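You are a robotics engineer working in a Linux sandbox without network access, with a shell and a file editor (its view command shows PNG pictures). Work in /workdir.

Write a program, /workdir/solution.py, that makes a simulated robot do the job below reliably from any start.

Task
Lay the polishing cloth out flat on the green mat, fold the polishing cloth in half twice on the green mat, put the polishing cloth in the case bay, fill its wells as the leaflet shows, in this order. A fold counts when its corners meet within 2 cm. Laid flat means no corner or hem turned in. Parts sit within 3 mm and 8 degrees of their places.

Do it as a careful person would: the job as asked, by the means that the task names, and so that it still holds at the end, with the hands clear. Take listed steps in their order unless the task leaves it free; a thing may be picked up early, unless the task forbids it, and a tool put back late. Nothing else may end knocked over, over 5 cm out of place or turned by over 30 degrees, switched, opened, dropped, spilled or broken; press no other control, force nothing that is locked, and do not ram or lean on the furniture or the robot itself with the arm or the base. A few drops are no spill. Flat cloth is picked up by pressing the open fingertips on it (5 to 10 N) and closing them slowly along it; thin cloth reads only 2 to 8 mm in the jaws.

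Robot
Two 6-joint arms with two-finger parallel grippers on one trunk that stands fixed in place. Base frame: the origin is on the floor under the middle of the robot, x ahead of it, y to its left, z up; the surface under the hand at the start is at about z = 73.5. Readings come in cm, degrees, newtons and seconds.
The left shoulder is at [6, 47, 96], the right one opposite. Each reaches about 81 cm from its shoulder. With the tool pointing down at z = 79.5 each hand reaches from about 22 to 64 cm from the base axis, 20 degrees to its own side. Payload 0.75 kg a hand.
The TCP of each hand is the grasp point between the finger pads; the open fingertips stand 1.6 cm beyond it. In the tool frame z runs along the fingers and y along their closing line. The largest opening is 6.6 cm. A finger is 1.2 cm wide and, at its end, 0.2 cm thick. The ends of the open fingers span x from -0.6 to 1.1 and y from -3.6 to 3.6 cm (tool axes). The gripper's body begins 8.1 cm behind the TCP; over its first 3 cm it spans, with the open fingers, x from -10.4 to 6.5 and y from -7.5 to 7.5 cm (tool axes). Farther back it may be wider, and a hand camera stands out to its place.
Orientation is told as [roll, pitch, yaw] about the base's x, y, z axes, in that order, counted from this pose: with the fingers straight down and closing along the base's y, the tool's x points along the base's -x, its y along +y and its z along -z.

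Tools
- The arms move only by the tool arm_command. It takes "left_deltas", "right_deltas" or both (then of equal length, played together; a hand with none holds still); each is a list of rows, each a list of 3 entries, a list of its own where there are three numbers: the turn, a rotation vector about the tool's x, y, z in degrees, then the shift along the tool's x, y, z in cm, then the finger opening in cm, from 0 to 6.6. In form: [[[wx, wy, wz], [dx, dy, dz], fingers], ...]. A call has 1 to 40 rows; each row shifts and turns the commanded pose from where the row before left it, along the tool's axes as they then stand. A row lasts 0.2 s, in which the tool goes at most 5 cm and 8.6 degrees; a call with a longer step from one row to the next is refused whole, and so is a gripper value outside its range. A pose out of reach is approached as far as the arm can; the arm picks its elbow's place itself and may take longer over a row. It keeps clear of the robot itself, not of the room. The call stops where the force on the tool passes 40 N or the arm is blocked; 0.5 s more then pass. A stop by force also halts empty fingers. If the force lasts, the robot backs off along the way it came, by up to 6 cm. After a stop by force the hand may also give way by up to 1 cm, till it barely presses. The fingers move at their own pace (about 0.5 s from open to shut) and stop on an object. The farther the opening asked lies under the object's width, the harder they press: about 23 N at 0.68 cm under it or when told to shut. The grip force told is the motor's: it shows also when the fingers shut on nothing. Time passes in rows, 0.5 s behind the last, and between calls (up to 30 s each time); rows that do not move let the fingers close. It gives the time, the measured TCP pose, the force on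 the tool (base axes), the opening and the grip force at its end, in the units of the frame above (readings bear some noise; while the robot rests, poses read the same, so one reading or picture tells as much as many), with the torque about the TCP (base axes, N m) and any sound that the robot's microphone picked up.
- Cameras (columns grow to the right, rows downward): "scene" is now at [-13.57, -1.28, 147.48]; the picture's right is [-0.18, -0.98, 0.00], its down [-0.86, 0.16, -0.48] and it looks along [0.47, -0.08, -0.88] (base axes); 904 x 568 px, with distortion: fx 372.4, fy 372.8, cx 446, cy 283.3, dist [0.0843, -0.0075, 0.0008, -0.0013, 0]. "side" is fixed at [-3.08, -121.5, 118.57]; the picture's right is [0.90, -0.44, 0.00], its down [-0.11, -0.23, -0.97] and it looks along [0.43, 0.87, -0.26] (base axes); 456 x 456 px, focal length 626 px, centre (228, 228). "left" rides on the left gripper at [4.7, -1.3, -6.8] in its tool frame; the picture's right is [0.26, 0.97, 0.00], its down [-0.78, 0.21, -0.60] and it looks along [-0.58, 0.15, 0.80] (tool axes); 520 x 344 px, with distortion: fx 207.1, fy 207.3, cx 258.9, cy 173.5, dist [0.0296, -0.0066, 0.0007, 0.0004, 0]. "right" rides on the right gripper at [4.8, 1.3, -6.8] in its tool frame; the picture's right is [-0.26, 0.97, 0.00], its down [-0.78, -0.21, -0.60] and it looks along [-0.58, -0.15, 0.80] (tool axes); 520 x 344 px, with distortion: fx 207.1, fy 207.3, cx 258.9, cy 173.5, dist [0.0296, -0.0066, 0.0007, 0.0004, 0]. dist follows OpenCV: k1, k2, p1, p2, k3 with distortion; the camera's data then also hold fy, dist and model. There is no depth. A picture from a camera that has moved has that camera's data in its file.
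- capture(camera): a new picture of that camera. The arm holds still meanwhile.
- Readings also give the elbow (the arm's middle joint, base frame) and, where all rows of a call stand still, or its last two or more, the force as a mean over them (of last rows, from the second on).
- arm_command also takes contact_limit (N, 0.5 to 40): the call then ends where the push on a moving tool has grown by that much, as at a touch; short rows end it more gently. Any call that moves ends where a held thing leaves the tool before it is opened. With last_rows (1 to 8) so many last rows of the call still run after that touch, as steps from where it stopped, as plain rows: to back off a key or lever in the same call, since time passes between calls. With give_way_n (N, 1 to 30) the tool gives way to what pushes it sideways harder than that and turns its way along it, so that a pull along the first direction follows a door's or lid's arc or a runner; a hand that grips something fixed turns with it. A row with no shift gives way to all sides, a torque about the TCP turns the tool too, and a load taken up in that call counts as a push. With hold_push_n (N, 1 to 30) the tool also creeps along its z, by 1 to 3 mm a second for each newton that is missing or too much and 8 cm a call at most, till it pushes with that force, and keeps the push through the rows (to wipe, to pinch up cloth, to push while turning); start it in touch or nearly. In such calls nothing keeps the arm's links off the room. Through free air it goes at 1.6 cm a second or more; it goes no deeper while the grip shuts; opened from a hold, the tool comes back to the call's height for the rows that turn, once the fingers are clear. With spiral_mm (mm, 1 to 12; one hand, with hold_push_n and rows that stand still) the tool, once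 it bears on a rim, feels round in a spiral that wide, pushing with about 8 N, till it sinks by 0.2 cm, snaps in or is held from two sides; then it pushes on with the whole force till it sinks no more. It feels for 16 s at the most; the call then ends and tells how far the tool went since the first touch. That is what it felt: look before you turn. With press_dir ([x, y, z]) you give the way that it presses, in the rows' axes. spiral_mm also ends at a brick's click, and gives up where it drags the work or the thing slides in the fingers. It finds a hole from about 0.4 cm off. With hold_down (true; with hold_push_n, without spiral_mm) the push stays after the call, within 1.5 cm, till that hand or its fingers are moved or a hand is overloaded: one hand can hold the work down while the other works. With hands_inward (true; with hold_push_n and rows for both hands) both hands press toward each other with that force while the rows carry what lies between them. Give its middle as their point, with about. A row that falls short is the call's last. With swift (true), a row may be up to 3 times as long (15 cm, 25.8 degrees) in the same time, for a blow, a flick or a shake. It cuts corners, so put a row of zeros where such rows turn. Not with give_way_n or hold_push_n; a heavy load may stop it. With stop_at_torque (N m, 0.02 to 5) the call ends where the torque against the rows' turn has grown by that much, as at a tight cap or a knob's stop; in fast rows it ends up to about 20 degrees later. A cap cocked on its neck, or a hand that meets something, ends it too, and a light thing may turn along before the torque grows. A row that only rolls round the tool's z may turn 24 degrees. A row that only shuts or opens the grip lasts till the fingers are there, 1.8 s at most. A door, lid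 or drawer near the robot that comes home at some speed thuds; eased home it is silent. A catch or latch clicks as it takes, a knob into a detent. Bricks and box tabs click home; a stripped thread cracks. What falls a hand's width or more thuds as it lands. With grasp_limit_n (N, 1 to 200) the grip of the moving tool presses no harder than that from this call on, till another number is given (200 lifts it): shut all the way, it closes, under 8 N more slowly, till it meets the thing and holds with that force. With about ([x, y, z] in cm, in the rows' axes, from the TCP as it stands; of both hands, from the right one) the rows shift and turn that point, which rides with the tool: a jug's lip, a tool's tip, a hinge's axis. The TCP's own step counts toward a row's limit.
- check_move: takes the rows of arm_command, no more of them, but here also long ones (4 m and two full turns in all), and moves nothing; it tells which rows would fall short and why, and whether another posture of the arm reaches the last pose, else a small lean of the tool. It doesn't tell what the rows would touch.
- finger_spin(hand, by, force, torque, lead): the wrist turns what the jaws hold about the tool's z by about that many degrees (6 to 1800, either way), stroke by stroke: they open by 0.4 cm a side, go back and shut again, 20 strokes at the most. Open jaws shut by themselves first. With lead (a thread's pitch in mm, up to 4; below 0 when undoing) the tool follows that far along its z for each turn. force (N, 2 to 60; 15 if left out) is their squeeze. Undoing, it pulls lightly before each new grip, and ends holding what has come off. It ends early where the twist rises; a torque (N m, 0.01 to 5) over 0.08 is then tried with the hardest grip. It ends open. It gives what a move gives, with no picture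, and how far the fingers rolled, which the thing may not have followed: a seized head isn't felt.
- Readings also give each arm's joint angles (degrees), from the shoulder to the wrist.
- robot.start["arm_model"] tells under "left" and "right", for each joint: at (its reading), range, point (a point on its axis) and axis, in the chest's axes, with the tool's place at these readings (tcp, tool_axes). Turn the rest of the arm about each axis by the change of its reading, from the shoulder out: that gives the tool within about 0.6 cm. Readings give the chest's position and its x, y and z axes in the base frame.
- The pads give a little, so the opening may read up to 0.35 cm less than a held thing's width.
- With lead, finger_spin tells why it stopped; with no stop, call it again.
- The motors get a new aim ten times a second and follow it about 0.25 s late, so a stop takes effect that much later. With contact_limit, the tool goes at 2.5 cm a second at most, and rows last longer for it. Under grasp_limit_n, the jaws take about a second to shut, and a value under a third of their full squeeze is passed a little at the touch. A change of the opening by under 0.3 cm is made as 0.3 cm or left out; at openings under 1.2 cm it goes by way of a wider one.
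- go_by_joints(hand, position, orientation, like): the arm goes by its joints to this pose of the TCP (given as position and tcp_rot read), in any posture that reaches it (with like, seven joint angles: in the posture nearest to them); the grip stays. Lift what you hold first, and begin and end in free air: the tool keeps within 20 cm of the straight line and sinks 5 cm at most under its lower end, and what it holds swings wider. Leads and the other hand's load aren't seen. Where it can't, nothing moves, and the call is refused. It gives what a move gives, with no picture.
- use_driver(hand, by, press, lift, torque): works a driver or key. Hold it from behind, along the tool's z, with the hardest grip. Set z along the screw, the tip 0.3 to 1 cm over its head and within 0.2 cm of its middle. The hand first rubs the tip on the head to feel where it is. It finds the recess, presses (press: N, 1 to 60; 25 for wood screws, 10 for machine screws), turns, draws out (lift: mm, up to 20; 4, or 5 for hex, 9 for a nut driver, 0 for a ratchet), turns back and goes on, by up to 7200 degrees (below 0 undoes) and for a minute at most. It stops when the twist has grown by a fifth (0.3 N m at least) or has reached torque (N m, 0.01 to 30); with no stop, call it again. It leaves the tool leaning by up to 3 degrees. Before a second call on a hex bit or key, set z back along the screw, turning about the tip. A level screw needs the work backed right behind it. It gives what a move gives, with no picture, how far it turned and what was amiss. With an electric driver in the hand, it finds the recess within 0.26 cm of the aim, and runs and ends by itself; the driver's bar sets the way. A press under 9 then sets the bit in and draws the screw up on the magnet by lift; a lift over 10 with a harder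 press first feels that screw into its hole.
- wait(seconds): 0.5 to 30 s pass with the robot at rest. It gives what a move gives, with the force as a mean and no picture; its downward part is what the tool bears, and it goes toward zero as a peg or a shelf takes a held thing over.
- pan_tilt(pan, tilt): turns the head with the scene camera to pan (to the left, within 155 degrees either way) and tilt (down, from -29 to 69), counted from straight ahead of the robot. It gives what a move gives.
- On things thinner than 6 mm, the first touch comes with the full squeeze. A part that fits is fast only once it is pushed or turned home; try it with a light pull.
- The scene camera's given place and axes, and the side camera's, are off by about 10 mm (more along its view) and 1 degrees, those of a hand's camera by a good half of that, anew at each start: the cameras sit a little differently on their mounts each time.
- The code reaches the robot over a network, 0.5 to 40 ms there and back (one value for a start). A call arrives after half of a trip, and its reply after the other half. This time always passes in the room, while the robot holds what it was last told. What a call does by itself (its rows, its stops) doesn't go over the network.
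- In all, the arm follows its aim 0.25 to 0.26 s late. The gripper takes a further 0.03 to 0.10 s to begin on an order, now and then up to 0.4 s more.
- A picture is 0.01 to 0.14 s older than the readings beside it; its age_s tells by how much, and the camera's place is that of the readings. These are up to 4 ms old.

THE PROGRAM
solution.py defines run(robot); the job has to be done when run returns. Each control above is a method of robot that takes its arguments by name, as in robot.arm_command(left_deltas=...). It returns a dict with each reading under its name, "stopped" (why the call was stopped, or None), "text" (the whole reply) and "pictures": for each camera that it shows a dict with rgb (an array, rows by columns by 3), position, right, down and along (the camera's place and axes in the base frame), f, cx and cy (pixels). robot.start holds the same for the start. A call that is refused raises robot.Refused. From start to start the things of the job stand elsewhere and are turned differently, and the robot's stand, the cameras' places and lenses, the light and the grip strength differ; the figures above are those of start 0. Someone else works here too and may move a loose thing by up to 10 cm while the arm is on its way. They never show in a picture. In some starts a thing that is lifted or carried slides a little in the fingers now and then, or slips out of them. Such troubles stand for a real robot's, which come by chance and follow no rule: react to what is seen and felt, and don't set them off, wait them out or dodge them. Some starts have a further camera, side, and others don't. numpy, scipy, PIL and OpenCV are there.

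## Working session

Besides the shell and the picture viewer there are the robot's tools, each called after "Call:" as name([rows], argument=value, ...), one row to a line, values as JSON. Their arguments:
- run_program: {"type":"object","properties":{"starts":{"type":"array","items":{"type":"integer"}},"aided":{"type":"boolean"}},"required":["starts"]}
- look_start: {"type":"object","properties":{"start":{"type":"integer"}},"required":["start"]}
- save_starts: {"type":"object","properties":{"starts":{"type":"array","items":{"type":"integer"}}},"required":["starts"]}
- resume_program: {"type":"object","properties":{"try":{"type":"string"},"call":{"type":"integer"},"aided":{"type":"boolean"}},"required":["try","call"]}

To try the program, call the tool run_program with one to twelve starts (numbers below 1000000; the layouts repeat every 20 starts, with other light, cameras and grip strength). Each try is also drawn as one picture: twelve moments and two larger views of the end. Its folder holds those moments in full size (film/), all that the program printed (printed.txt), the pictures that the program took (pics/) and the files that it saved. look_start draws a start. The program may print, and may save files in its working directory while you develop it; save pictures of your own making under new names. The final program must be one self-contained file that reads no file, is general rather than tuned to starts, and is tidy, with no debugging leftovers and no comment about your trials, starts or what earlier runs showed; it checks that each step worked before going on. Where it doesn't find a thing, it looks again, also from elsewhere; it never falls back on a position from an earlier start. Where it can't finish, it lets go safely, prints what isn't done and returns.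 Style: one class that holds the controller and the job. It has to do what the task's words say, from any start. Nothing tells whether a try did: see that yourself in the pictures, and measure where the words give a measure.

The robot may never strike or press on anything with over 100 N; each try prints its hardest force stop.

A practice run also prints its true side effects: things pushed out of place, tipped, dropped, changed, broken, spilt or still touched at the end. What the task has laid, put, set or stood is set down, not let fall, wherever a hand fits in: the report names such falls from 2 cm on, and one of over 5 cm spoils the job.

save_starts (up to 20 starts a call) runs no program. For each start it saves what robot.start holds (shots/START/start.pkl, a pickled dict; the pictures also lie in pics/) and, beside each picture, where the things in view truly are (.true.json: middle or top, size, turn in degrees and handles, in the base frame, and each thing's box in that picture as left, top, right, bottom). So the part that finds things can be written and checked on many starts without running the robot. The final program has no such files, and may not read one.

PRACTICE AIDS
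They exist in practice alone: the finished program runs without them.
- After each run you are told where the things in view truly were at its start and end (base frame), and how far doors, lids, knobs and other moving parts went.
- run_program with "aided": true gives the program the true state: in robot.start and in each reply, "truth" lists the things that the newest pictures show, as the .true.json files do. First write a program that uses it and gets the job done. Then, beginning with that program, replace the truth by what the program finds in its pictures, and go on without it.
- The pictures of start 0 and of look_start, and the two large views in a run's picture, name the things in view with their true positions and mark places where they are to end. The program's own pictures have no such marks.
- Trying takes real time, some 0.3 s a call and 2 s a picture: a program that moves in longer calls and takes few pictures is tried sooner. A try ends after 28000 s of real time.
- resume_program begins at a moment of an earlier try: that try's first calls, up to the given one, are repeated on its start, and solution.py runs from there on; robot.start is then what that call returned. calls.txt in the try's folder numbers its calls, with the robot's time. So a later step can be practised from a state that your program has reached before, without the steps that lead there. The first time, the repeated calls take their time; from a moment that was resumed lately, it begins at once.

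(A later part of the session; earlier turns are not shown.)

```bash
cd /workdir && cat src/20_cams.py src/30_cloth_sight.py src/40_cloth_hand.py
```

```text
    # --------------------------------------------------------------- cameras

    @staticmethod
    def camera_of(picture):
        u, _, v = np.linalg.svd(np.array([picture["right"], picture["down"], picture["along"]], float).T)
        lens = np.array([[picture["f"], 0, picture["cx"]], [0, picture.get("fy", picture["f"]), picture["cy"]],
                         [0, 0, 1.0]])
        return {"at": np.array(picture["position"], float), "axes": u @ v, "lens": lens,
                "dist": np.array(picture.get("dist", np.zeros(5)), float),
                "rgb": np.asarray(picture["rgb"], np.float32)}

    @staticmethod
    def moved(camera, change):
        return dict(camera, at=camera["at"] + change[:3], axes=turn(change[3:6]) @ camera["axes"])

    @staticmethod
    def project(camera, points):
        local = (points - camera["at"]) @ camera["axes"]
        depth = np.maximum(local[..., 2], 1e-3)
        x, y = local[..., 0] / depth, local[..., 1] / depth
        k1, k2, p1, p2 = camera["dist"][:4]
        r2 = np.minimum(x * x + y * y, 4)
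        scale = 1 + k1 * r2 + k2 * r2 * r2
        plane = np.stack([x * scale + 2 * p1 * x * y + p2 * (r2 + 2 * x * x),
                          y * scale + 2 * p2 * x * y + p1 * (r2 + 2 * y * y)], -1)
        return plane * np.diag(camera["lens"])[:2] + camera["lens"][:2, 2]

    @staticmethod
    def on_plane(camera, pixels, z):
        flat = cv2.undistortPoints(np.array(pixels, float).reshape(-1, 1, 2), camera["lens"], camera["dist"])
        rays = np.c_[flat[:, 0], np.ones(len(flat))] @ camera["axes"].T
        return camera["at"] + rays * ((z - camera["at"][2]) / rays[:, 2])[:, None]

    @staticmethod
    def sample(image, pixels):
        pixels = np.clip(pixels, -9, 9999).astype(np.float32)
        return cv2.remap(image, pixels[..., 0], pixels[..., 1], cv2.INTER_LINEAR, borderValue=0)

    @staticmethod
    def chroma(rgb):
        """Log ratios of red and of blue to green."""
        log = np.log(rgb + 4)
        return log[..., 0] - log[..., 1], log[..., 2] - log[..., 1]

    def look(self, name):
        """A new picture with the best known pose of its camera."""
        camera = self.camera_of(self.robot.capture(camera=name)["pictures"][name])
        camera["rgb"] *= self.gains[name].astype(np.float32)
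        camera["name"] = name
        if name == "scene":
            return self.moved(camera, self.head_error)
        offset, axes = self.told_mount[name]
        tool = camera["axes"] @ axes.T
        camera["read"] = (camera["at"] - tool @ offset, tool)
        return self.mounted(camera, self.true_pose(name, *camera["read"]))

    def mounted(self, camera, pose):
        offset, axes = self.mount[camera["name"]]
        return dict(camera, at=pose[0] + pose[1] @ offset, axes=pose[1] @ axes)

    def pose_behind(self, camera):
        """The pose of the hand that carries this camera."""
        offset, axes = self.mount[camera["name"]]
        tool = camera["axes"] @ axes.T
        return camera["at"] - tool @ offset, tool

    def edge_hits(self, camera, points, outward, width, strength):
        """Search across model edges, width pixels to each side.

        strength(inside, outside) rates the colours on both sides of a place.
        Gives the best pixels, the edges' normals in the picture and the ratings.
        """
        pixels = self.project(camera, points)
        normals = unit(self.project(camera, points + outward * 1e-2) - pixels)
        steps = np.arange(-width - 2, width + 2.01, 0.25)
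        lines = pixels[:, None] + normals[:, None] * steps[None, :, None]
        colours = self.sample(cv2.GaussianBlur(camera["rgb"], (0, 0), 0.7), lines)
        rating = strength(colours[:, :-16], colours[:, 16:]) * (colours.sum(-1).min(1) > 0)[:, None]
        peak = rating * np.abs(colours[:, 11:-5] - colours[:, 5:-11]).sum(-1)
        rows, best = np.arange(len(points)), peak.argmax(1)
        return lines[rows, best + 8], normals, rating[rows, best]

    def fit_camera(self, camera, edges, widths, spread):
        """Correct a camera's pose on known edges: a list of (points, along, outward, strength).

        spread tells how far each of the six numbers may be off, 0 for none.
        Gives the change, and for each point whether it was seen in its place.
        """
        points, along = (np.concatenate([edge[i] for edge in edges]) for i in (0, 1))
        change, seen = np.zeros(6), np.zeros(len(points), bool)
        for width in widths:
            guess = self.moved(camera, change)
            found = [self.edge_hits(guess, p, out, width, strength) for p, _, out, strength in edges]
            hits, _, rating = (np.concatenate(column) for column in zip(*found))
            good = rating > 0
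            if good.sum() < 12:
                return change, np.zeros(len(points), bool)
            tangent = unit(self.project(guess, points + along * 1e-2) - self.project(guess, points))
            across = tangent[:, ::-1] * vec(1, -1)

            def misses(x):
                return ((self.project(self.moved(camera, x), points) - hits) * across).sum(1)

            def costs(x, scale):
                off = misses(x * spread)[good] / max(scale, 0.5)
                return np.r_[np.sign(off) * np.sqrt(np.log1p(off ** 2)), x / 2]

            for scale in (width / 3, width / 8):
                change = spread * least_squares(costs, change / np.maximum(spread, 1e-9), args=(scale,), max_nfev=15).x
            seen = good & (np.abs(misses(change)) < 1.2)
        return change, seen

    # ----------------------------------------------------------- calibration

    @staticmethod
    def finger_edges(opening):
        """Points on the fingertips' outline as the hand's camera sees it, with tangents and normals."""
        points, along, outward = [], [], []
        for side in (1, -1):
            front, back = vec(0.486, opening / 2, 0), vec(-0.486, opening / 2 - 0.01, -0.02)
            rim = front + vec(0, 0.19, 0)
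            for a, b, out in ((front, back, vec(0, -1, 0)), (rim, rim + vec(0.62, 1.27, -3), vec(1, 0, 0.2)),
                              (back, back + vec(-1.09, 0.31, -3), vec(-0.3, -1, 0))):
                mirror = vec(1, side, 1)
                points += [(a + (b - a) * f) * mirror for f in np.linspace(0.15, 0.85, 8)]
                along += [(b - a) * mirror] * 8
                outward += [out * mirror] * 8
        return np.array(points), np.array(along), np.array(outward)

    def calibrate_mount(self, camera):
        """Find where a hand's camera sits from its view of the open fingers."""
        hand = camera["name"]
        view = dict(camera, at=self.told_mount[hand][0], axes=self.told_mount[hand][1])
        points, along, outward = self.finger_edges(self.reading[hand + "_opening"])
        normals = unit(self.project(view, points + outward * 1e-2) - self.project(view, points))
        light = cv2.GaussianBlur(np.log(view["rgb"][..., 1] + 25), (0, 0), 2)
        axis = np.arange(-2.2, 2.21, 0.17)
        shifts = np.stack(np.meshgrid(axis, axis, axis), -1).reshape(-1, 3)
        pixels = self.project(view, points[None] - shifts[:, None])
        contrast = self.sample(light, pixels + 3 * normals) - self.sample(light, pixels - 3 * normals)
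        view["at"] = view["at"] + shifts[np.clip(contrast, 0, 0.6).mean(1).argmax()]

        def brighter(inside, outside):
            return 1.0 * (outside[..., 1] > 1.25 * inside[..., 1] + 4)

        change, seen = self.fit_camera(view, [(points, along, outward, brighter)], (6, 3, 2),
                                       vec(1, 1, 1, 0.2, 0.2, 0.2))
        if seen.mean() < 0.7:
            return False
        view = self.moved(view, change)
        self.mount[hand] = (view["at"], view["axes"])
        return True

    def on_mat(self, x, y, z=MAT_Z):
        return at_height(self.mat + self.mat_axes @ vec(x, y, 0), z)

    def mat_edges(self):
        def green_to_wood(inside, outside):
            red, blue = self.chroma(outside)
            return 1.0 * ((self.chroma(inside)[0] < -0.22) & (inside[..., 1] > 35) & (red > -0.14) & (red < 0.26)
                          & (blue < -0.06) & (outside[..., 0] > 1.35 * inside[..., 0]))

        edges = []
        for angle in (0, 90, 180, 270):
            out, along = self.mat_axes @ toward(angle), self.mat_axes @ toward(angle + 90)
            points = self.mat + out * MAT / 2 + along * np.linspace(-17.5, 17.5, 30)[:, None]
            edges.append((points, np.tile(along, (30, 1)), np.tile(out, (30, 1)), green_to_wood))
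        return edges

    def fit_to_mat(self, camera, widths, spread):
        """The change that puts the camera right by the mat's edges, or None if too few show."""
        change, seen = self.fit_camera(camera, self.mat_edges(), widths, spread)
        sides = np.sort(seen.reshape(4, -1).sum(1))
        return change if sides[1] >= 7 and sides.sum() >= 45 else None

    def balance_colours(self, camera):
        """Set a camera's gains so that the mat has its known colour."""
        grid = np.array([[self.on_mat(x, y) for x in range(-16, 17, 2)] for y in range(-16, 17, 2)])
        colours = self.sample(camera["rgb"], self.project(camera, grid)).reshape(-1, 3)
        colours = colours[(self.chroma(colours)[0] < -0.25) & (colours[:, 1] > 55)]
        if len(colours) > 30:
            gains = vec(71, 114, 94) / np.median(colours, 0)
            self.gains[camera["name"]] = self.gains[camera["name"]] * gains / gains[1]

    def find_mat(self, camera):
        red, _ = self.chroma(cv2.GaussianBlur(camera["rgb"], (0, 0), 1.2))
        green = (red < -0.27) & (camera["rgb"][..., 1] > camera["rgb"][..., 2]) & (camera["rgb"][..., 1] > 45)
        green = cv2.morphologyEx(green.astype(np.uint8), cv2.MORPH_OPEN, np.ones((3, 3), np.uint8))
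        outlines = cv2.findContours(green, cv2.RETR_EXTERNAL, cv2.CHAIN_APPROX_NONE)[0]
        for outline in sorted(outlines, key=cv2.contourArea, reverse=True)[:3]:
            points = self.on_plane(camera, outline[:, 0], MAT_Z)[:, :2].astype(np.float32)
            centre, size, angle = cv2.minAreaRect(points)
            if max(abs(s - MAT) for s in size) < 4:
                self.mat, self.mat_axes = at_height(centre, MAT_Z), turn(UP * wrap(angle, 90))
                return True
        return False

    def calibrate_head(self):
        """Find the mat and set the scene camera right by it."""
        for pan, tilt in ((0, 48), (15, 44), (-15, 52)):
            self.reading = self.robot.pan_tilt(pan=pan, tilt=tilt)
            camera = self.look("scene")
            if self.find_mat(camera):
                change = self.fit_to_mat(camera, (6, 3, 2), vec(1, 1, 1, 0.7, 0.7, 1.5))
                if change is not None:
                    self.head_error = change
                    self.balance_colours(self.moved(camera, change))
                    return True
        return False

    def calibrate_arm(self, hand):
        """Look at the mat from two places to learn the camera's mount and the arm's error."""
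        side = SIDE[hand]
        mounted = False
        for x, y, z, yaw in ((-12, 9, 25, -30), (3, 15, 25, -90), (-13, 12, 20, -60), (-8, 14, 30, -45)):
            point = self.on_mat(x, y * side, TABLE_Z + z)
            axes = self.leaning(hand, point, yaw * side)
            if axes is None:
                continue
            self.move(hand, point, axes, OPEN, 4.8, rest=2)
            camera = self.look(hand)
            mounted = mounted or self.calibrate_mount(camera)
            camera = self.mounted(camera, self.true_pose(hand, *camera["read"]))
            change = self.fit_to_mat(camera, (26, 12, 5, 2), vec(1, 1, 0.7, 3, 3, 3)) if mounted else None
            if change is not None:
                camera = self.moved(camera, change)
                self.note_arm_error(hand, camera["read"], self.pose_behind(camera))
                if len(self.arm_errors[hand]) == 1:
                    self.balance_colours(camera)
                else:
                    break
        self.park(hand)
        return bool(self.arm_errors[hand])


    # ------------------------------------------------------ seeing the cloth

    def behind_fingers(self, camera):
        """The pixels of a hand's picture that its fingers cover."""
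        point, axes = self.pose_behind(camera)
        gap = self.reading[camera["name"] + "_opening"] / 2
        shape = np.array([[x, gap + y, z] for xs, ys, z in (((-0.6, 0.6), (-0.1, 0.3), 0.1), ((-2.4, 1.7), (0, 2.4), -5))
                          for x in xs for y in ys])
        covered = np.zeros(camera["rgb"].shape[:2], np.uint8)
        for side in (1, -1):
            pixels = self.project(camera, point + (shape * vec(1, side, 1)) @ axes.T)
            cv2.fillConvexPoly(covered, cv2.convexHull(np.clip(pixels, -999, 1999).astype(np.int32)), 1)
        return covered

    def cloth_outline(self, camera, centre=None, z=MAT_Z + 0.1):
        """The cloth's outline from above, anticlockwise in steps of 0.2, and which of it is in plain view.

        With a centre, only the part near it. None if no cloth shows.
        """
        if centre is None:
            cell, (x, y) = 0.125, np.meshgrid(np.arange(-30, 32, 0.125), np.arange(-24, 52, 0.125))
        else:
            middle = (centre - self.mat) @ self.mat_axes
            cell, (x, y) = 0.06, np.meshgrid(*(middle[i] + np.arange(-11, 11, 0.06) for i in (0, 1)))
        ground = np.stack([x, y, np.full_like(x, z - MAT_Z)], -1) @ self.mat_axes.T + self.mat
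        pixels = self.project(camera, ground)
        rgb = cv2.GaussianBlur(self.sample(camera["rgb"], pixels), (0, 0), 1)
        plain = 1 - (self.behind_fingers(camera) if camera["name"] in HANDS else 0 * camera["rgb"][..., 0])
        plain = (self.sample(plain.astype(np.float32), pixels) > 0.99).astype(np.uint8)
        red, blue = self.chroma(rgb)
        over_mat = np.maximum(abs(x), abs(y)) < MAT / 2 - 0.6
        mask = np.where(over_mat, (red > 0.06) & (rgb[..., 0] > 35), (red > 0.29) & (red - blue > 0.62)) & plain
        mask = cv2.morphologyEx(mask, cv2.MORPH_CLOSE, np.ones((5, 5), np.uint8))
        outlines = cv2.findContours(mask, cv2.RETR_EXTERNAL, cv2.CHAIN_APPROX_NONE)[0]
        outline = max(outlines, key=cv2.contourArea, default=None)
        if outline is None or cv2.contourArea(outline) * cell ** 2 < (60 if centre is None else 6):
            return None
        if cv2.contourArea(outline, oriented=True) < 0:
            outline = outline[::-1]
        cells = outline[:, 0, 1], outline[:, 0, 0]
        plain = cv2.erode(plain, np.ones((7, 7), np.uint8), borderValue=0)[cells]
        points = sum(np.roll(ground[cells], shift, 0) for shift in (-2, -1, 0, 1, 2)) / 5
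        length = np.r_[0, np.cumsum(norm(np.roll(points, -1, 0) - points))]
        stations = np.arange(0, length[-1], 0.2)
        points = np.stack([np.interp(stations, length[:-1], points[:, i]) for i in range(3)], -1)
        return points, np.interp(stations, length[:-1], plain) > 0.9

    @staticmethod
    def corners_of(outline):
        """The outline's corners: tip, inward heading, angle, blunt (tip to outline) and both straight runs."""
        points, plain = outline
        ahead, behind = (unit(np.roll(points, shift, 0) - points) for shift in (-12, 12))
        sharp = np.where(np.cross(ahead, behind)[:, 2] > 0, (ahead * behind).sum(1), -1)
        peaks = sharp >= np.max([np.roll(sharp, shift) for shift in range(-10, 11)], 0)
        corners = []
        for i in np.flatnonzero(peaks & (sharp > -0.75) & plain):
            lines = []
            for way in (1, -1):
                run = (i + way * np.arange(4, 160)) % len(points)
                near = points[run[:15]][plain[run[:15]]]
                if len(near) < 7:
                    break
                along = np.linalg.svd(near - near.mean(0))[2][0]
                along = along * np.sign(along @ (near[-1] - near[0]))
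                off = np.abs(np.cross(along, points[run] - near.mean(0))[:, 2])
                bent = np.flatnonzero(off > 0.25 + 0.016 * np.arange(len(run)))
                lines.append((near.mean(0), along, 0.2 * (4 + (bent[0] if len(bent) else len(run)))))
            if len(lines) < 2 or lines[0][1] @ lines[1][1] < -0.95:
                continue
            (a, u, run_ahead), (b, v, run_behind) = lines
            tip = a + u * np.cross(b - a, v)[2] / np.cross(u, v)[2] if u @ v < 0.95 else points[i] - u
            blunt = norm(points - tip).min()
            corners.append({"tip": tip if blunt < 0.8 else points[i], "yaw": heading(u + v), "blunt": blunt,
                            "angle": np.degrees(np.arccos(u @ v)), "runs": (run_ahead, run_behind)})
        return corners

    @staticmethod
    def corner_doubt(corner):
        """How unlike a true corner of the cloth this is; under 1 it is a good one."""
        return (abs(corner["angle"] - 88) / 25 + max(0, corner["blunt"] - 0.3) / 0.4
                + max(0, 6 - min(corner["runs"])) / 4 + max(0, 12 - max(corner["runs"])) / 20)

    def see_cloth(self):
        """The cloth's outline, corners (the best first), area and enclosing box; None if it does not show."""
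        self.park()
        outline = self.cloth_outline(self.look("scene"))
        if outline is None:
            return None
        flat = outline[0][:, :2].astype(np.float32)
        box = cv2.minAreaRect(flat)
        return {"outline": outline[0], "corners": sorted(self.corners_of(outline), key=self.corner_doubt),
                "area": cv2.contourArea(flat), "sides": sorted(box[1]),
                "box": np.array([at_height(p, MAT_Z) for p in cv2.boxPoints(box)])}

    def box_corner(self, sight, way):
        """The cloth's corner that lies farthest along the heading way; its doubt is high if it is amiss."""
        ideal = max(sight["box"], key=lambda p: p @ toward(way))
        corner = min(sight["corners"], key=lambda c: norm(c["tip"] - ideal), default=None)
        if corner is None or norm(corner["tip"] - ideal) > 4:
            return {"tip": ideal, "yaw": way + 180, "blunt": 4, "angle": 90, "runs": (0, 0)}
        return corner

    def overhang(self, sight):
        return np.abs((sight["outline"] - self.mat) @ self.mat_axes)[:, :2].max() - MAT / 2

    def corner_from_hand(self, hand, corner):
        """The same corner as the hand's camera shows it, or None if the cloth's edge is not there."""
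        outline = self.cloth_outline(self.look_placed(hand), corner["tip"])
        if outline is None:
            return None

        def unlike(other):
            return norm(other["tip"] - corner["tip"]) / 3 + abs(wrap(other["yaw"] - corner["yaw"])) / 60

        best = min(self.corners_of(outline), key=unlike, default=None)
        if best and unlike(best) < 1.3:
            return best
        near = outline[0][outline[1] & (norm(outline[0] - corner["tip"]) < 2)]
        return dict(corner, tip=near[(near @ toward(corner["yaw"])).argmin()]) if len(near) else None

    # ----------------------------------------------------- handling the cloth

    def surface(self, point):
        return MAT_Z if np.abs((point - self.mat) @ self.mat_axes)[:2].max() < MAT / 2 else TABLE_Z

    def corner_spot(self, hand, corner, inset, skew=0):
        """Where and how to pinch a corner with level fingertips, best across its middle line; or None."""
        point = corner["tip"] + toward(corner["yaw"]) * inset
        point = at_height(point, self.surface(point))
        x, y, _ = (corner["tip"] - self.mat) @ self.mat_axes
        if x < 0.7 - TABLE_EDGE or y > TABLE_END - 0.7:
            return None
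        out = self.bearing(hand, point)
        options = []
        for change in range(-180, 180, 10):
            yaw = corner["yaw"] + skew + change
            if abs(wrap(yaw - out)) > 130:
                continue
            way = np.sign(np.cos(np.radians(yaw - out)))
            for lean in range(0, 39 if way > 0 else 31, 2):
                if self.reaches(hand, point - UP * 1.2, tool_axes(yaw, lean * way)):
                    if self.clearance(point, tool_axes(yaw, lean * way)) > 0.8:
                        options.append((lean / 2 + abs(wrap(change, 180)) + abs(wrap(yaw - out)) / 20, yaw, lean * way))
                    break
        return (point, tool_axes(*min(options)[1:])) if options else None

    def pressing_step(self, hand, point):
        """How far the command sinks for a few newtons more; the arm is softer farther out."""
        return np.clip(0.45 * (norm((point - self.shoulder[hand])[:2]) / 50) ** 2, 0.18, 0.45)

    def press(self, points):
        """Sink the fingertips from just over {hand: point} till they press on it."""
        free = {h: self.reading[h + "_ft_force"][2] for h in points}
        steps = {h: self.pressing_step(h, points[h]) for h in points}
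        sunk = dict.fromkeys(points, 0)
        while steps:
            before, way = {h: self.pose(h)[0] - points[h] for h in steps}, {}
            for h, off in before.items():
                step = steps[h] * (1.6 if off[2] > 0.9 and self.reading[h + "_ft_force"][2] - free[h] < 5 else 1)
                sunk[h] += step
                way[h] = (self.aim(h)[0] - UP * step - at_height(off, 0) * 0.6 * (off[2] > 0.6), self.aim(h)[1], None)
            self.play(self.route([way]))
            for h, off in before.items():
                push, height = self.reading[h + "_ft_force"][2] - free[h], self.pose(h)[0][2] - points[h][2]
                stalled = off[2] - height < steps[h] / 2
                if push > (9 if stalled else 14) + 7 * (height > 0.55) or sunk[h] > 2.8:
                    del steps[h]

    def touch_down(self, spots):
        """Bring the fingertips down on {hand: (point, axes)} and press them on."""
        sinking, free = dict(spots), None
        for height in (3.2, 2.4, 1.8, 1.3):
            self.steer({h: (point + UP * height, axes) for h, (point, axes) in sinking.items()})
            free = free or {h: self.reading[h + "_ft_force"][2] for h in spots}
            sinking = {h: spot for h, spot in sinking.items() if self.reading[h + "_ft_force"][2] - free[h] < 16}
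            if not sinking:
                return
        self.press({h: point for h, (point, _) in sinking.items()})

    def slide(self, goals):
        """Slide the pressing fingertips over the table to {hand: point}."""
        starts = {h: (self.pose(h)[0], *self.aim(h)) for h in goals}
        ways = {h: at_height(goals[h] - starts[h][0], 0) for h in goals}
        log = []
        for _ in range(30):
            rests = {h: at_height(goals[h] - self.pose(h)[0], 0) for h in goals}
            rests = {h: rest for h, rest in rests.items() if rest @ unit(ways[h]) > 0.15}
            log.append("/".join("%.1f,%.0f" % (norm(rest), self.reading[h + "_ft_force"][2]) for h, rest in rests.items()))
            if not rests:
                break
            most = max(map(norm, rests.values()))
            share, way = np.clip(0.7, 0.3 / most, 3 / most), {}
            for h, rest in rests.items():
                start, aimed, axes = starts[h]
                gone = at_height(self.pose(h)[0] - start, 0)
                drift = gone - unit(ways[h]) * (gone @ unit(ways[h]))
                point = at_height(self.aim(h)[0] + rest * share - drift * 0.5, self.pose(h)[0][2] + aimed[2] - start[2])
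                way[h] = (point, axes, None)
            if not self.play(self.route([way], 1)):
                break
        self.trace("slid " + " ".join(log), goals)

    def lift_off(self, *hands):
        """Take the sideways push off the pressing fingertips, then lift them."""
        ends = {h: (self.pose(h)[0], *self.aim(h)) for h in hands}
        self.play(self.route([{h: (at_height(end, aimed[2]), axes, None) for h, (end, aimed, axes) in ends.items()},
                              {h: (end + UP * 3.5, axes, None) for h, (end, _, axes) in ends.items()}], 0.9))

    def peek(self, tag):
        pass

    def holds_all(self):
        return all(map(self.holds, HANDS))

    def correct_touch(self, spots, tolerance):
        """Set pressing fingertips down anew where they have missed {hand: (point, axes)}."""
        for _ in range(2):
            misses = {h: at_height(spots[h][0] - self.pose(h)[0], 0) for h in spots}
            aims = {h: self.aim(h) for h in spots if norm(misses[h]) > tolerance}
            self.trace("miss %s" % [m[:2].round(2) for m in misses.values()], [])
            if not aims:
                return
            self.play(self.route([{h: (point + misses[h] * share + UP * lift, axes, None) for h, (point, axes) in aims.items()}
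                                  for share, lift in ((0, 2.6), (1, 2.6), (1, 0))], 0.7))

    def pinch(self, spots, tolerance=0.6):
        """Press the open fingers on {hand: (point, axes)}, shut them and lift a little; True if all hold."""
        self.touch_down(spots)
        self.correct_touch(spots, tolerance)
        self.trace("down off %s" % [(self.pose(h)[0] - spots[h][0]).round(2) for h in spots], spots)
        self.peek("down")
        if any(norm(self.pose(h)[0] - spots[h][0]) > 3.5 for h in spots):
            self.lift_off(*spots)
            return False
        eased = {h: (self.aim(h)[0] + UP * 0.6 * self.pressing_step(h, spots[h][0]), self.aim(h)[1], 0) for h in spots}
        if not self.play(self.route([eased, eased])):
            self.press({h: point for h, (point, _) in spots.items()})
            self.grip({h: [0, 0] for h in spots})
        self.play(self.route([{h: (point + UP * 2.6, axes, 0) for h, (point, axes) in spots.items()}], 0.8))
        self.grip({h: [0] for h in spots})
        self.trace("pinch", spots)
        self.peek("up")
        return all(map(self.holds, spots))

    def corner_spots(self, corners, inset, skew=0):
        """Spots for pinching {hand: corner} with the grippers clear of each other, or None."""
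        spots = {h: self.corner_spot(h, corner, inset, skew) for h, corner in corners.items()}
        if None in spots.values():
            return None
        return spots if self.hands_apart(*(spots.get(h, self.pose(h)) for h in HANDS)) > 2 else None

    def take_corners(self, corners, inset=INSET):
        """Pinch {hand: corner} and lift them a little; False if one cannot be had.

        Close to its tip a pinch takes all layers of a corner, farther in only the top one.
        """
        self.tried = self.tried[-6:] + [c["tip"] for c in corners.values()]
        doubts = {h: self.own_doubt(corners[h]) for h in corners}
        for more, skew in ((0, 0), (0.3, 0), (0.5, 40), (0.8, -40)):
            spots = self.corner_spots(corners, inset + more, skew)
            if spots is None:
                return False
            self.approach({h: (point + UP * 4.5, axes) for h, (point, axes) in spots.items()}, OPEN)
            corners = {h: self.corner_from_hand(h, corners[h]) for h in corners}
            if None in corners.values():
                return False
            spots = self.corner_spots(corners, inset + more, skew) or spots
            for h in spots:
                self.grip_turn[h] = yaw_of(spots[h][1]) - corners[h]["yaw"]
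                self.grip_doubt[h] = min(self.own_doubt(corners[h]), doubts[h])
            self.approach({h: (point + UP * 4, axes) for h, (point, axes) in spots.items()}, 4.6 + 2 * more)
            if self.pinch(spots):
                return True
            corners = {h: corners[h] for h in corners if not self.holds(h)}
        return False

    def held_station(self, hand, point, inward, least=0):
        """The station at which the held corner's middle line points inward, as far as the wrist turns."""
        yaw, out = self.station(hand)[1], self.bearing(hand, point)
        return point, np.clip(yaw + wrap(inward + self.grip_turn[hand] - yaw), out - 140, out + 140), least

    def let_go(self, *hands, opening=5.5, back=0):
        """Open the fingers, draw them back along themselves and lift them off the cloth."""
        self.let_go_at = [(self.pose(h)[0], self.grip_doubt[h]) for h in hands if self.holds(h)]
        self.grip({h: np.minimum([2, 4, 5.5, 5.5], opening) for h in hands})
        aims = {h: self.aim(h) for h in hands}
        self.play(self.route([{h: (point - axes[:, 2] * back + UP * z, axes, None) for h, (point, axes) in aims.items()}
                              for z in (0, 6 - back)], 1.7))

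    def put_down(self):
        """Lower whatever the hands still hold of the cloth onto the mat, and let go."""
        holding = list(filter(self.holds, HANDS))
        if any(p[2] > MAT_Z + 6 or p[0] < self.mat[0] - TABLE_EDGE + 2 for p, _ in map(self.pose, holding)):
            holding = holding[:1]
            self.grip({OTHER[holding[0]]: [3, OPEN, OPEN]})
            self.park(OTHER[holding[0]])
            self.drag(holding[0], True)
        if holding:
            self.play(self.route([{h: (at_height(self.aim(h)[0], MAT_Z + 0.5), self.aim(h)[1], None) for h in holding}], 1.5))
            self.let_go(*holding)

    def hand_gap(self):
        return norm(self.pose("left")[0] - self.pose("right")[0])

    def draw_taut(self, stations_at, span, most, lag):
        """Part the hands till the cloth between them holds them back by lag; gives the span that it allows."""
        while span < most and self.carry([stations_at(span)], 1) and span - self.hand_gap() < lag and self.holds_all():
            span += 0.7 if span - self.hand_gap() > lag - 0.7 or 26 < span < 33 else 1.3
        return self.hand_gap() - 0.3

    def trace(self, tag, hands):
        pass
```

```bash
cd /workdir && cat src/45_flat.py
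```

```text
    # ----------------------------------------------------- laying it out flat

    def laying_line(self):
        """The y at which to lay the cloth, and the x up to which the hands then reach its far corners."""
        def rated(y):
            spot = self.corner_spot("right", {"tip": vec(self.mat[0] - 15.5, y - 15.5, MAT_Z), "yaw": 45}, INSET)
            x = self.farthest_hem(y)
            return (abs(y - self.mat[1]) + 4 * max(0, self.mat[0] + 12.5 - x)
                    + (20 if spot is None else abs(wrap(yaw_of(spot[1]) - 45, 180)) / 10)), y, x

        self.line = self.line or min(map(rated, self.mat[1] + np.arange(-2.4, 2.5, 0.8)))[1:]
        return self.line

    def farthest_hem(self, y):
        """The x up to which both hands can stroke out the far corners of a cloth whose middle is at y."""
        for x in self.mat[0] + np.arange(13, -2, -0.5):
            points = {h: vec(x - 0.9, y + SIDE[h] * (CLOTH / 2 - 0.9), MAT_Z) for h in HANDS}
            if all(self.sliding_axes(h, point, point) is not None for h, point in points.items()):
                break
        return x

    def square_corners(self, sight):
        """The corners of a cloth that lies about square: far left, near left, near right, far right."""
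        return [self.box_corner(sight, way) for way in (45, 135, 225, 315)]

    def is_flat(self, sight, lenience=0):
        corners = self.square_corners(sight)
        tips = np.array([c["tip"] for c in corners])
        hems = norm(tips - np.roll(tips, 1, 0))
        self.trace("flat? area %.0f hems %s angles %s blunt %s over %.1f" % (sight["area"], hems.round(1), np.round([c["angle"] for c in corners]), np.round([c["blunt"] for c in corners], 1), self.overhang(sight)), [])
        return (sight["area"] > 862 - 15 * lenience and hems.min() > 28.5 - lenience / 2
                and all(60 < c["angle"] < 105 and c["blunt"] < 0.8 for c in corners)
                and self.overhang(sight) < 0.6 + lenience and abs(wrap(heading(tips[0] - tips[1]))) < 15)

    def is_nearly_flat(self, sight, pulled):
        """Whether pulling the far corners would do: they lie a little short, or the whole cloth lies too near."""
        corners = self.square_corners(sight)
        tips = np.array([c["tip"] for c in corners])
        hanging = tips[:, 0] < self.mat[0] - TABLE_EDGE + 1.5
        if hanging.any() and sight["area"] > max(600, 0.88 * np.prod(sight["sides"])):
            return True
        return (sight["area"] > (0.88 * np.prod(sight["sides"]) if hanging.any() else 740)
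                and norm(tips - np.roll(tips, 1, 0))[[0, 2]].min() > 24.5
                and tips[[0, 3], 0].min() > min(self.mat[0] + 3.5, self.laying_line()[1] - 5)
                and all(hanging[i] or self.corner_doubt(corners[i]) < 1.5 for i in (1, 2))
                and all(self.own_doubt(c) < 2.5 and not (pulled and c["angle"] > 105) for c in corners[::3]))

    def held_doubts(self, corner):
        """The doubts with which this corner was taken, if a hand has just let go of it."""
        return [doubt for point, doubt in self.let_go_at if norm((corner["tip"] - point)[:2]) < 3.2]

    def tries_at(self, corner):
        return sum(norm(corner["tip"] - tip) < 1.5 for tip in self.tried)

    def own_doubt(self, corner):
        """Like corner_doubt, but a good corner stays trusted however the fingers have bent it."""
        return min([self.corner_doubt(corner), 4] + [max(doubt, 0.9) for doubt in self.held_doubts(corner)])

    def drawing_goal(self):
        return vec(np.clip(self.mat[0] - 13, 34, 39), np.clip(self.mat[1] - 12, -5, 4), MAT_Z)

    def drag(self, hand, lift):
        """Bring the held corner down at the drawing goal, so that the cloth trails behind it.

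        With lift, the cloth is first hung up and taken out over the mat.
        """
        goal = self.drawing_goal()
        if lift:
            point, yaw, _ = self.station(hand)
            tops = [goal + UP * 32 + (vec(14, 30, 0) if hand == "left" else vec(17, 14, 0)) * share
                    for share in np.arange(1, 0, -0.1)]
            top = next((p for p in tops if self.leaning(hand, p + toward(45) * 2, yaw, 30) is not None), tops[-1])
            self.carry([{hand: (at_height(point, MAT_Z + 34), yaw, 0)}, {hand: (top, yaw, 30)}])
        back = heading(self.aim(hand)[0] - goal)
        self.carry([{hand: self.held_station(hand, at_height(goal + toward(back) * gap, z), back)}
                    for gap, z in ((6, MAT_Z + 3), (2.5, MAT_Z + 0.8), (0, MAT_Z + 0.3))])
        self.trace("dragged", [hand])

    def draw_out(self, sight, first):
        """Draw the cloth across the mat by one corner, which straightens the hems that meet there.

        The first time, the near corner of the heap will do; later the cloth is hung up, best by its tail.
        """
        goal = self.drawing_goal()

        def cost(option):
            hand, c = option
            place = max(0, (c["tip"] - goal) @ vec(1, 0.8, 0) - 14) / 3 if first else -norm(c["tip"] - goal) / 20
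            return min(self.corner_doubt(c), 4) / 2 + (hand == "right") + 2 * self.tries_at(c) + place + 2 * (norm(c["tip"] - goal) < 6)

        options = [(h, c) for c in sight["corners"] for h in HANDS if self.corner_spot(h, c, INSET)]
        if options:
            hand, corner = min(options, key=cost)
            self.trace("draw out %s" % (corner["tip"] - self.mat), [])
            if self.take_corners({hand: corner}):
                way = corner["tip"] - goal
                self.drag(hand, not first or hand == "right" or norm(way) < 12 or abs(wrap(heading(way) - corner["yaw"])) > 110)

    def hem_to_take(self, sight, wish, weight):
        """The two corners that look most like the ends of one hem: (cost, corners, way); or None.

        The way is 1 where the cloth lies ahead of that hem and -1 where behind; one against the wish costs weight.
        """
        options = []
        for left, right in permutations(sight["corners"], 2):
            hem = left["tip"] - right["tip"]
            if norm(hem) < 16 or abs(wrap(heading(hem) - 90)) > 75:
                continue
            line = right["tip"] + hem * np.linspace(0.1, 0.9, 9)[:, None]
            astray = norm(line[:, None] - sight["outline"]).min(1).max()
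            way = -np.sign(np.cross(hem, sight["outline"].mean(0) - right["tip"])[2])
            cost = (sum(self.own_doubt(c) + 2 * self.tries_at(c) for c in (left, right)) + astray / 4
                    + max((28.5 - norm(hem)) / 3, min((norm(hem) - 29.5) * 1.2, 5), 0) + weight * (way != wish)
                    + 1.5 * (not self.held_doubts(left) + self.held_doubts(right)))
            options.append((cost, {"left": left, "right": right}, way))
        options.sort(key=lambda option: option[0])
        return next((option for option in options if self.corner_spots(option[1], INSET)), None)

    def hem_stations(self, x, y, height, span, way, least=0):
        """Both hands on a hem that lies across at x, with the cloth toward way (1 ahead, -1 behind)."""
        return {h: self.held_station(h, vec(x, y + SIDE[h] * span / 2, MAT_Z + height), -SIDE[h] * (90 - 45 * way),
                                     least) for h in HANDS}

    def laying_path(self, span, way):
        """The stations that lay the cloth down from its hanging height, trailing toward way; or None.

        Trailing behind, it is let down beside the table and drawn up over the edge, which smooths it. Trailing
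        ahead, it is swung out and drawn a long way, which unrolls whatever is turned under.
        """
        (y, farthest), height, x = self.laying_line(), CLOTH + 2.5, self.mat[0]
        far, brink = min(x + 10.5, farthest - 2), x - TABLE_EDGE - 4
        near = next(at for at in np.arange(brink + 6.5, x, 0.5)
                    if all(self.leaning(h, vec(at - 0.5, y + SIDE[h] * 14, MAT_Z + 1)) is not None for h in HANDS))
        for short in np.arange(0, 15, 0.5):
            if way < 0:
                steps = ((x - 14, height, 25), (brink, height, 10), (brink, 20, 0), (brink + 12, 10, 0),
                         (far - short - 9, 3.5, 0), (far - short + 0.3, 1.8, 0), (far - short, 0.3, 0))
            else:
                out = x + 15 - short
                steps = ((out - 12, height, 25), (out, height, 25), (out - 10, 24, 20), (near + 8, 10, 0),
                         (near + 2, 4, 0), (near, 1.2, 0))
            path = [self.hem_stations(at, y + max(0, span - CLOTH) / 2, z, span, way, lean) for at, z, lean in steps]
            if self.ways_along(path[:2], 1) and self.ways_along(path[-2:], 1) and self.ways_along(path, 2):
                return path
        return None

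    def lay_out(self, corners, way):
        """Hang the cloth from two corners and lay it down trailing toward way; True if it was laid."""
        path = self.take_corners(corners) and self.laying_path(CLOTH - 1, way)
        if not path:
            return False
        x, y, _ = (path[0]["left"][0] + path[0]["right"][0]) / 2
        lifted = {h: (point + UP * 4, yaw, lean) for h, (point, yaw, lean) in zip(HANDS, map(self.station, HANDS))}
        gap = min(self.hand_gap() - 0.5, 25.5)
        if not (self.carry([lifted, self.hem_stations(x, y, CLOTH - 7, min(gap, 24), way, 25)], 3.5)
                and self.carry([self.hem_stations(x, y, CLOTH + 3, gap, way, 25)], 1.4)):
            return False
        span = self.draw_taut(lambda span: self.hem_stations(x, y, CLOTH + 3, span, way, 25), gap + 1, 44, 3.1)
        self.trace("hang %.1f way %d" % (span, way), HANDS)
        path = self.holds_all() and self.laying_path(span + 0.8, way)
        legs = path and (((path[:3], 3), (path[3:], 2.2)) if way < 0 else ((path[:1], 1), (path[1:3], 4.6), (path[3:], 2.2)))
        if not (legs and all(self.carry(*leg) and self.holds_all() for leg in legs)):
            return False
        self.trace("laid", HANDS)
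        self.let_go(*HANDS, opening=3.6)
        return True

    def sliding_axes(self, hand, start, end):
        """Tool axes with which the shut fingertips can stroke the mat from start to end; or None."""
        far = max(start, end, key=lambda p: norm(p - self.shoulder[hand])) - UP * 1.2
        out = self.bearing(hand, far)
        for change in sorted(range(-90, 91, 30), key=abs):
            leaning = [turn(toward(out - 90) * lean) @ tool_axes(out + change) for lean in range(0, 47, 3)]
            leaning = [axes for axes in leaning if self.reaches(hand, far, axes, 1.5)]
            axes = next((axes for margin in (4, 2.5, 1.5) for axes in leaning if self.reaches(hand, far, axes, margin)), None)
            if axes is not None and min(self.clearance(p, axes, 0) for p in (start, end)) > 0.8:
                return axes
        return None

    def corner_stroke(self, hand, corner, goal):
        """The stroke (start, axes, end) that brings a far corner to goal; None if there is none.

        Where the corner is out of reach, the fingertips push it ahead from a place farther back on the side hem.
        """
        for back, short in [(0, 0), (0, 0.4), (0, 0.8)] + [(back, 0.4) for back in np.arange(1.5, 16, 1.5)]:
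            inward = -135 * SIDE[hand]
            turned = np.clip(wrap(corner["yaw"] - inward), -5, 5) if back else wrap(corner["yaw"] - inward)
            start = at_height(corner["tip"] + toward(inward + turned) * 1.3 - toward(turned) * back, MAT_Z)
            end = goal + toward(inward) * 1.3 - vec(back + short, 0, 0)
            axes = self.sliding_axes(hand, start, end)
            if axes is not None:
                return start + UP * (0.1 + 0.49 * np.sin(np.radians(lean_of(axes)))), axes, end
        return None

    def pull_corners(self, sight):
        """Stroke the far corners out to where they belong, which draws the whole cloth onto the mat.

        Where that is out of reach, corners that have just been let go are first smoothed as far as the hands get.
        """
        far_left, near_left, near_right, far_right = self.square_corners(sight)
        corners, near = {"left": far_left, "right": far_right}, np.array([near_left["tip"], near_right["tip"]])
        middle = vec(np.clip(near[:, 0].max() + CLOTH + 0.2, self.mat[0] + 12.4, self.mat[0] + 17),
                     np.clip(near[:, 1].mean(), self.mat[1] - 2.4, self.mat[1] + 2), MAT_Z)
        if self.held_doubts(far_right) and self.laying_line()[1] < self.mat[0] + 12:
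            middle[:2] = self.laying_line()[::-1]
        self.let_go_at = []

        def strokes():
            plan = {h: self.corner_stroke(h, corners[h], middle + vec(0, SIDE[h] * (CLOTH / 2 + 0.1), 0)) for h in HANDS}
            return None if None in plan.values() else plan

        plan = strokes()
        if plan is None:
            return
        self.approach({h: (point + UP * 6, axes) for h, (point, axes, _) in plan.items()}, OPEN)
        corners = {h: self.corner_from_hand(h, corners[h]) for h in HANDS}
        plan = None if None in corners.values() else strokes()
        if plan is None:
            return
        self.trace("strokes %s" % [((p - self.mat)[:2].round(1), (e - self.mat)[:2].round(1)) for p, _, e in plan.values()], [])
        self.approach({h: (point + UP * 4.5, axes) for h, (point, axes, _) in plan.items()}, 0)
        self.touch_down({h: plan[h][:2] for h in HANDS})
        self.correct_touch({h: plan[h][:2] for h in HANDS}, 0.45)
        self.slide({h: plan[h][2] for h in HANDS})
        self.lift_off(*HANDS)

    def unfold(self, sight):
        """Hang a folded cloth up by the top layer of its open corner, and draw it out."""
        if self.take_corners({"left": self.box_corner(sight, self.fold_heading + 135)}, 3.2):
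            self.drag("left", True)
        self.put_down()

    def lay_flat(self):
        """Lay the cloth out till it is seen to lie flat on the mat; gives that sight, or None."""
        laid, drawn, pulls = 0, False, 0
        for attempt in range(60):
            sight = self.see_cloth()
            if sight is None or self.is_flat(sight, min(0.5 * (attempt // 8 + max(0, pulls - 1)), 1.5)):
                return sight
            if pulls < 3 and self.is_nearly_flat(sight, pulls):
                pulls += 1
                self.pull_corners(sight)
                continue
            hem = self.hem_to_take(sight, -laid or -1, 6 if laid else 2)
            self.trace("hem %s" % (hem and (round(hem[0], 1), hem[2]),), [])
            drawn = hem is None or hem[0] > (9 if drawn else 7 if self.tried else 2.5)
            laid, pulls = 0, 0
            if drawn:
                self.draw_out(sight, not self.tried)
            elif self.lay_out(*hem[1:]):
                laid = hem[2]
            self.put_down()
        return None
```

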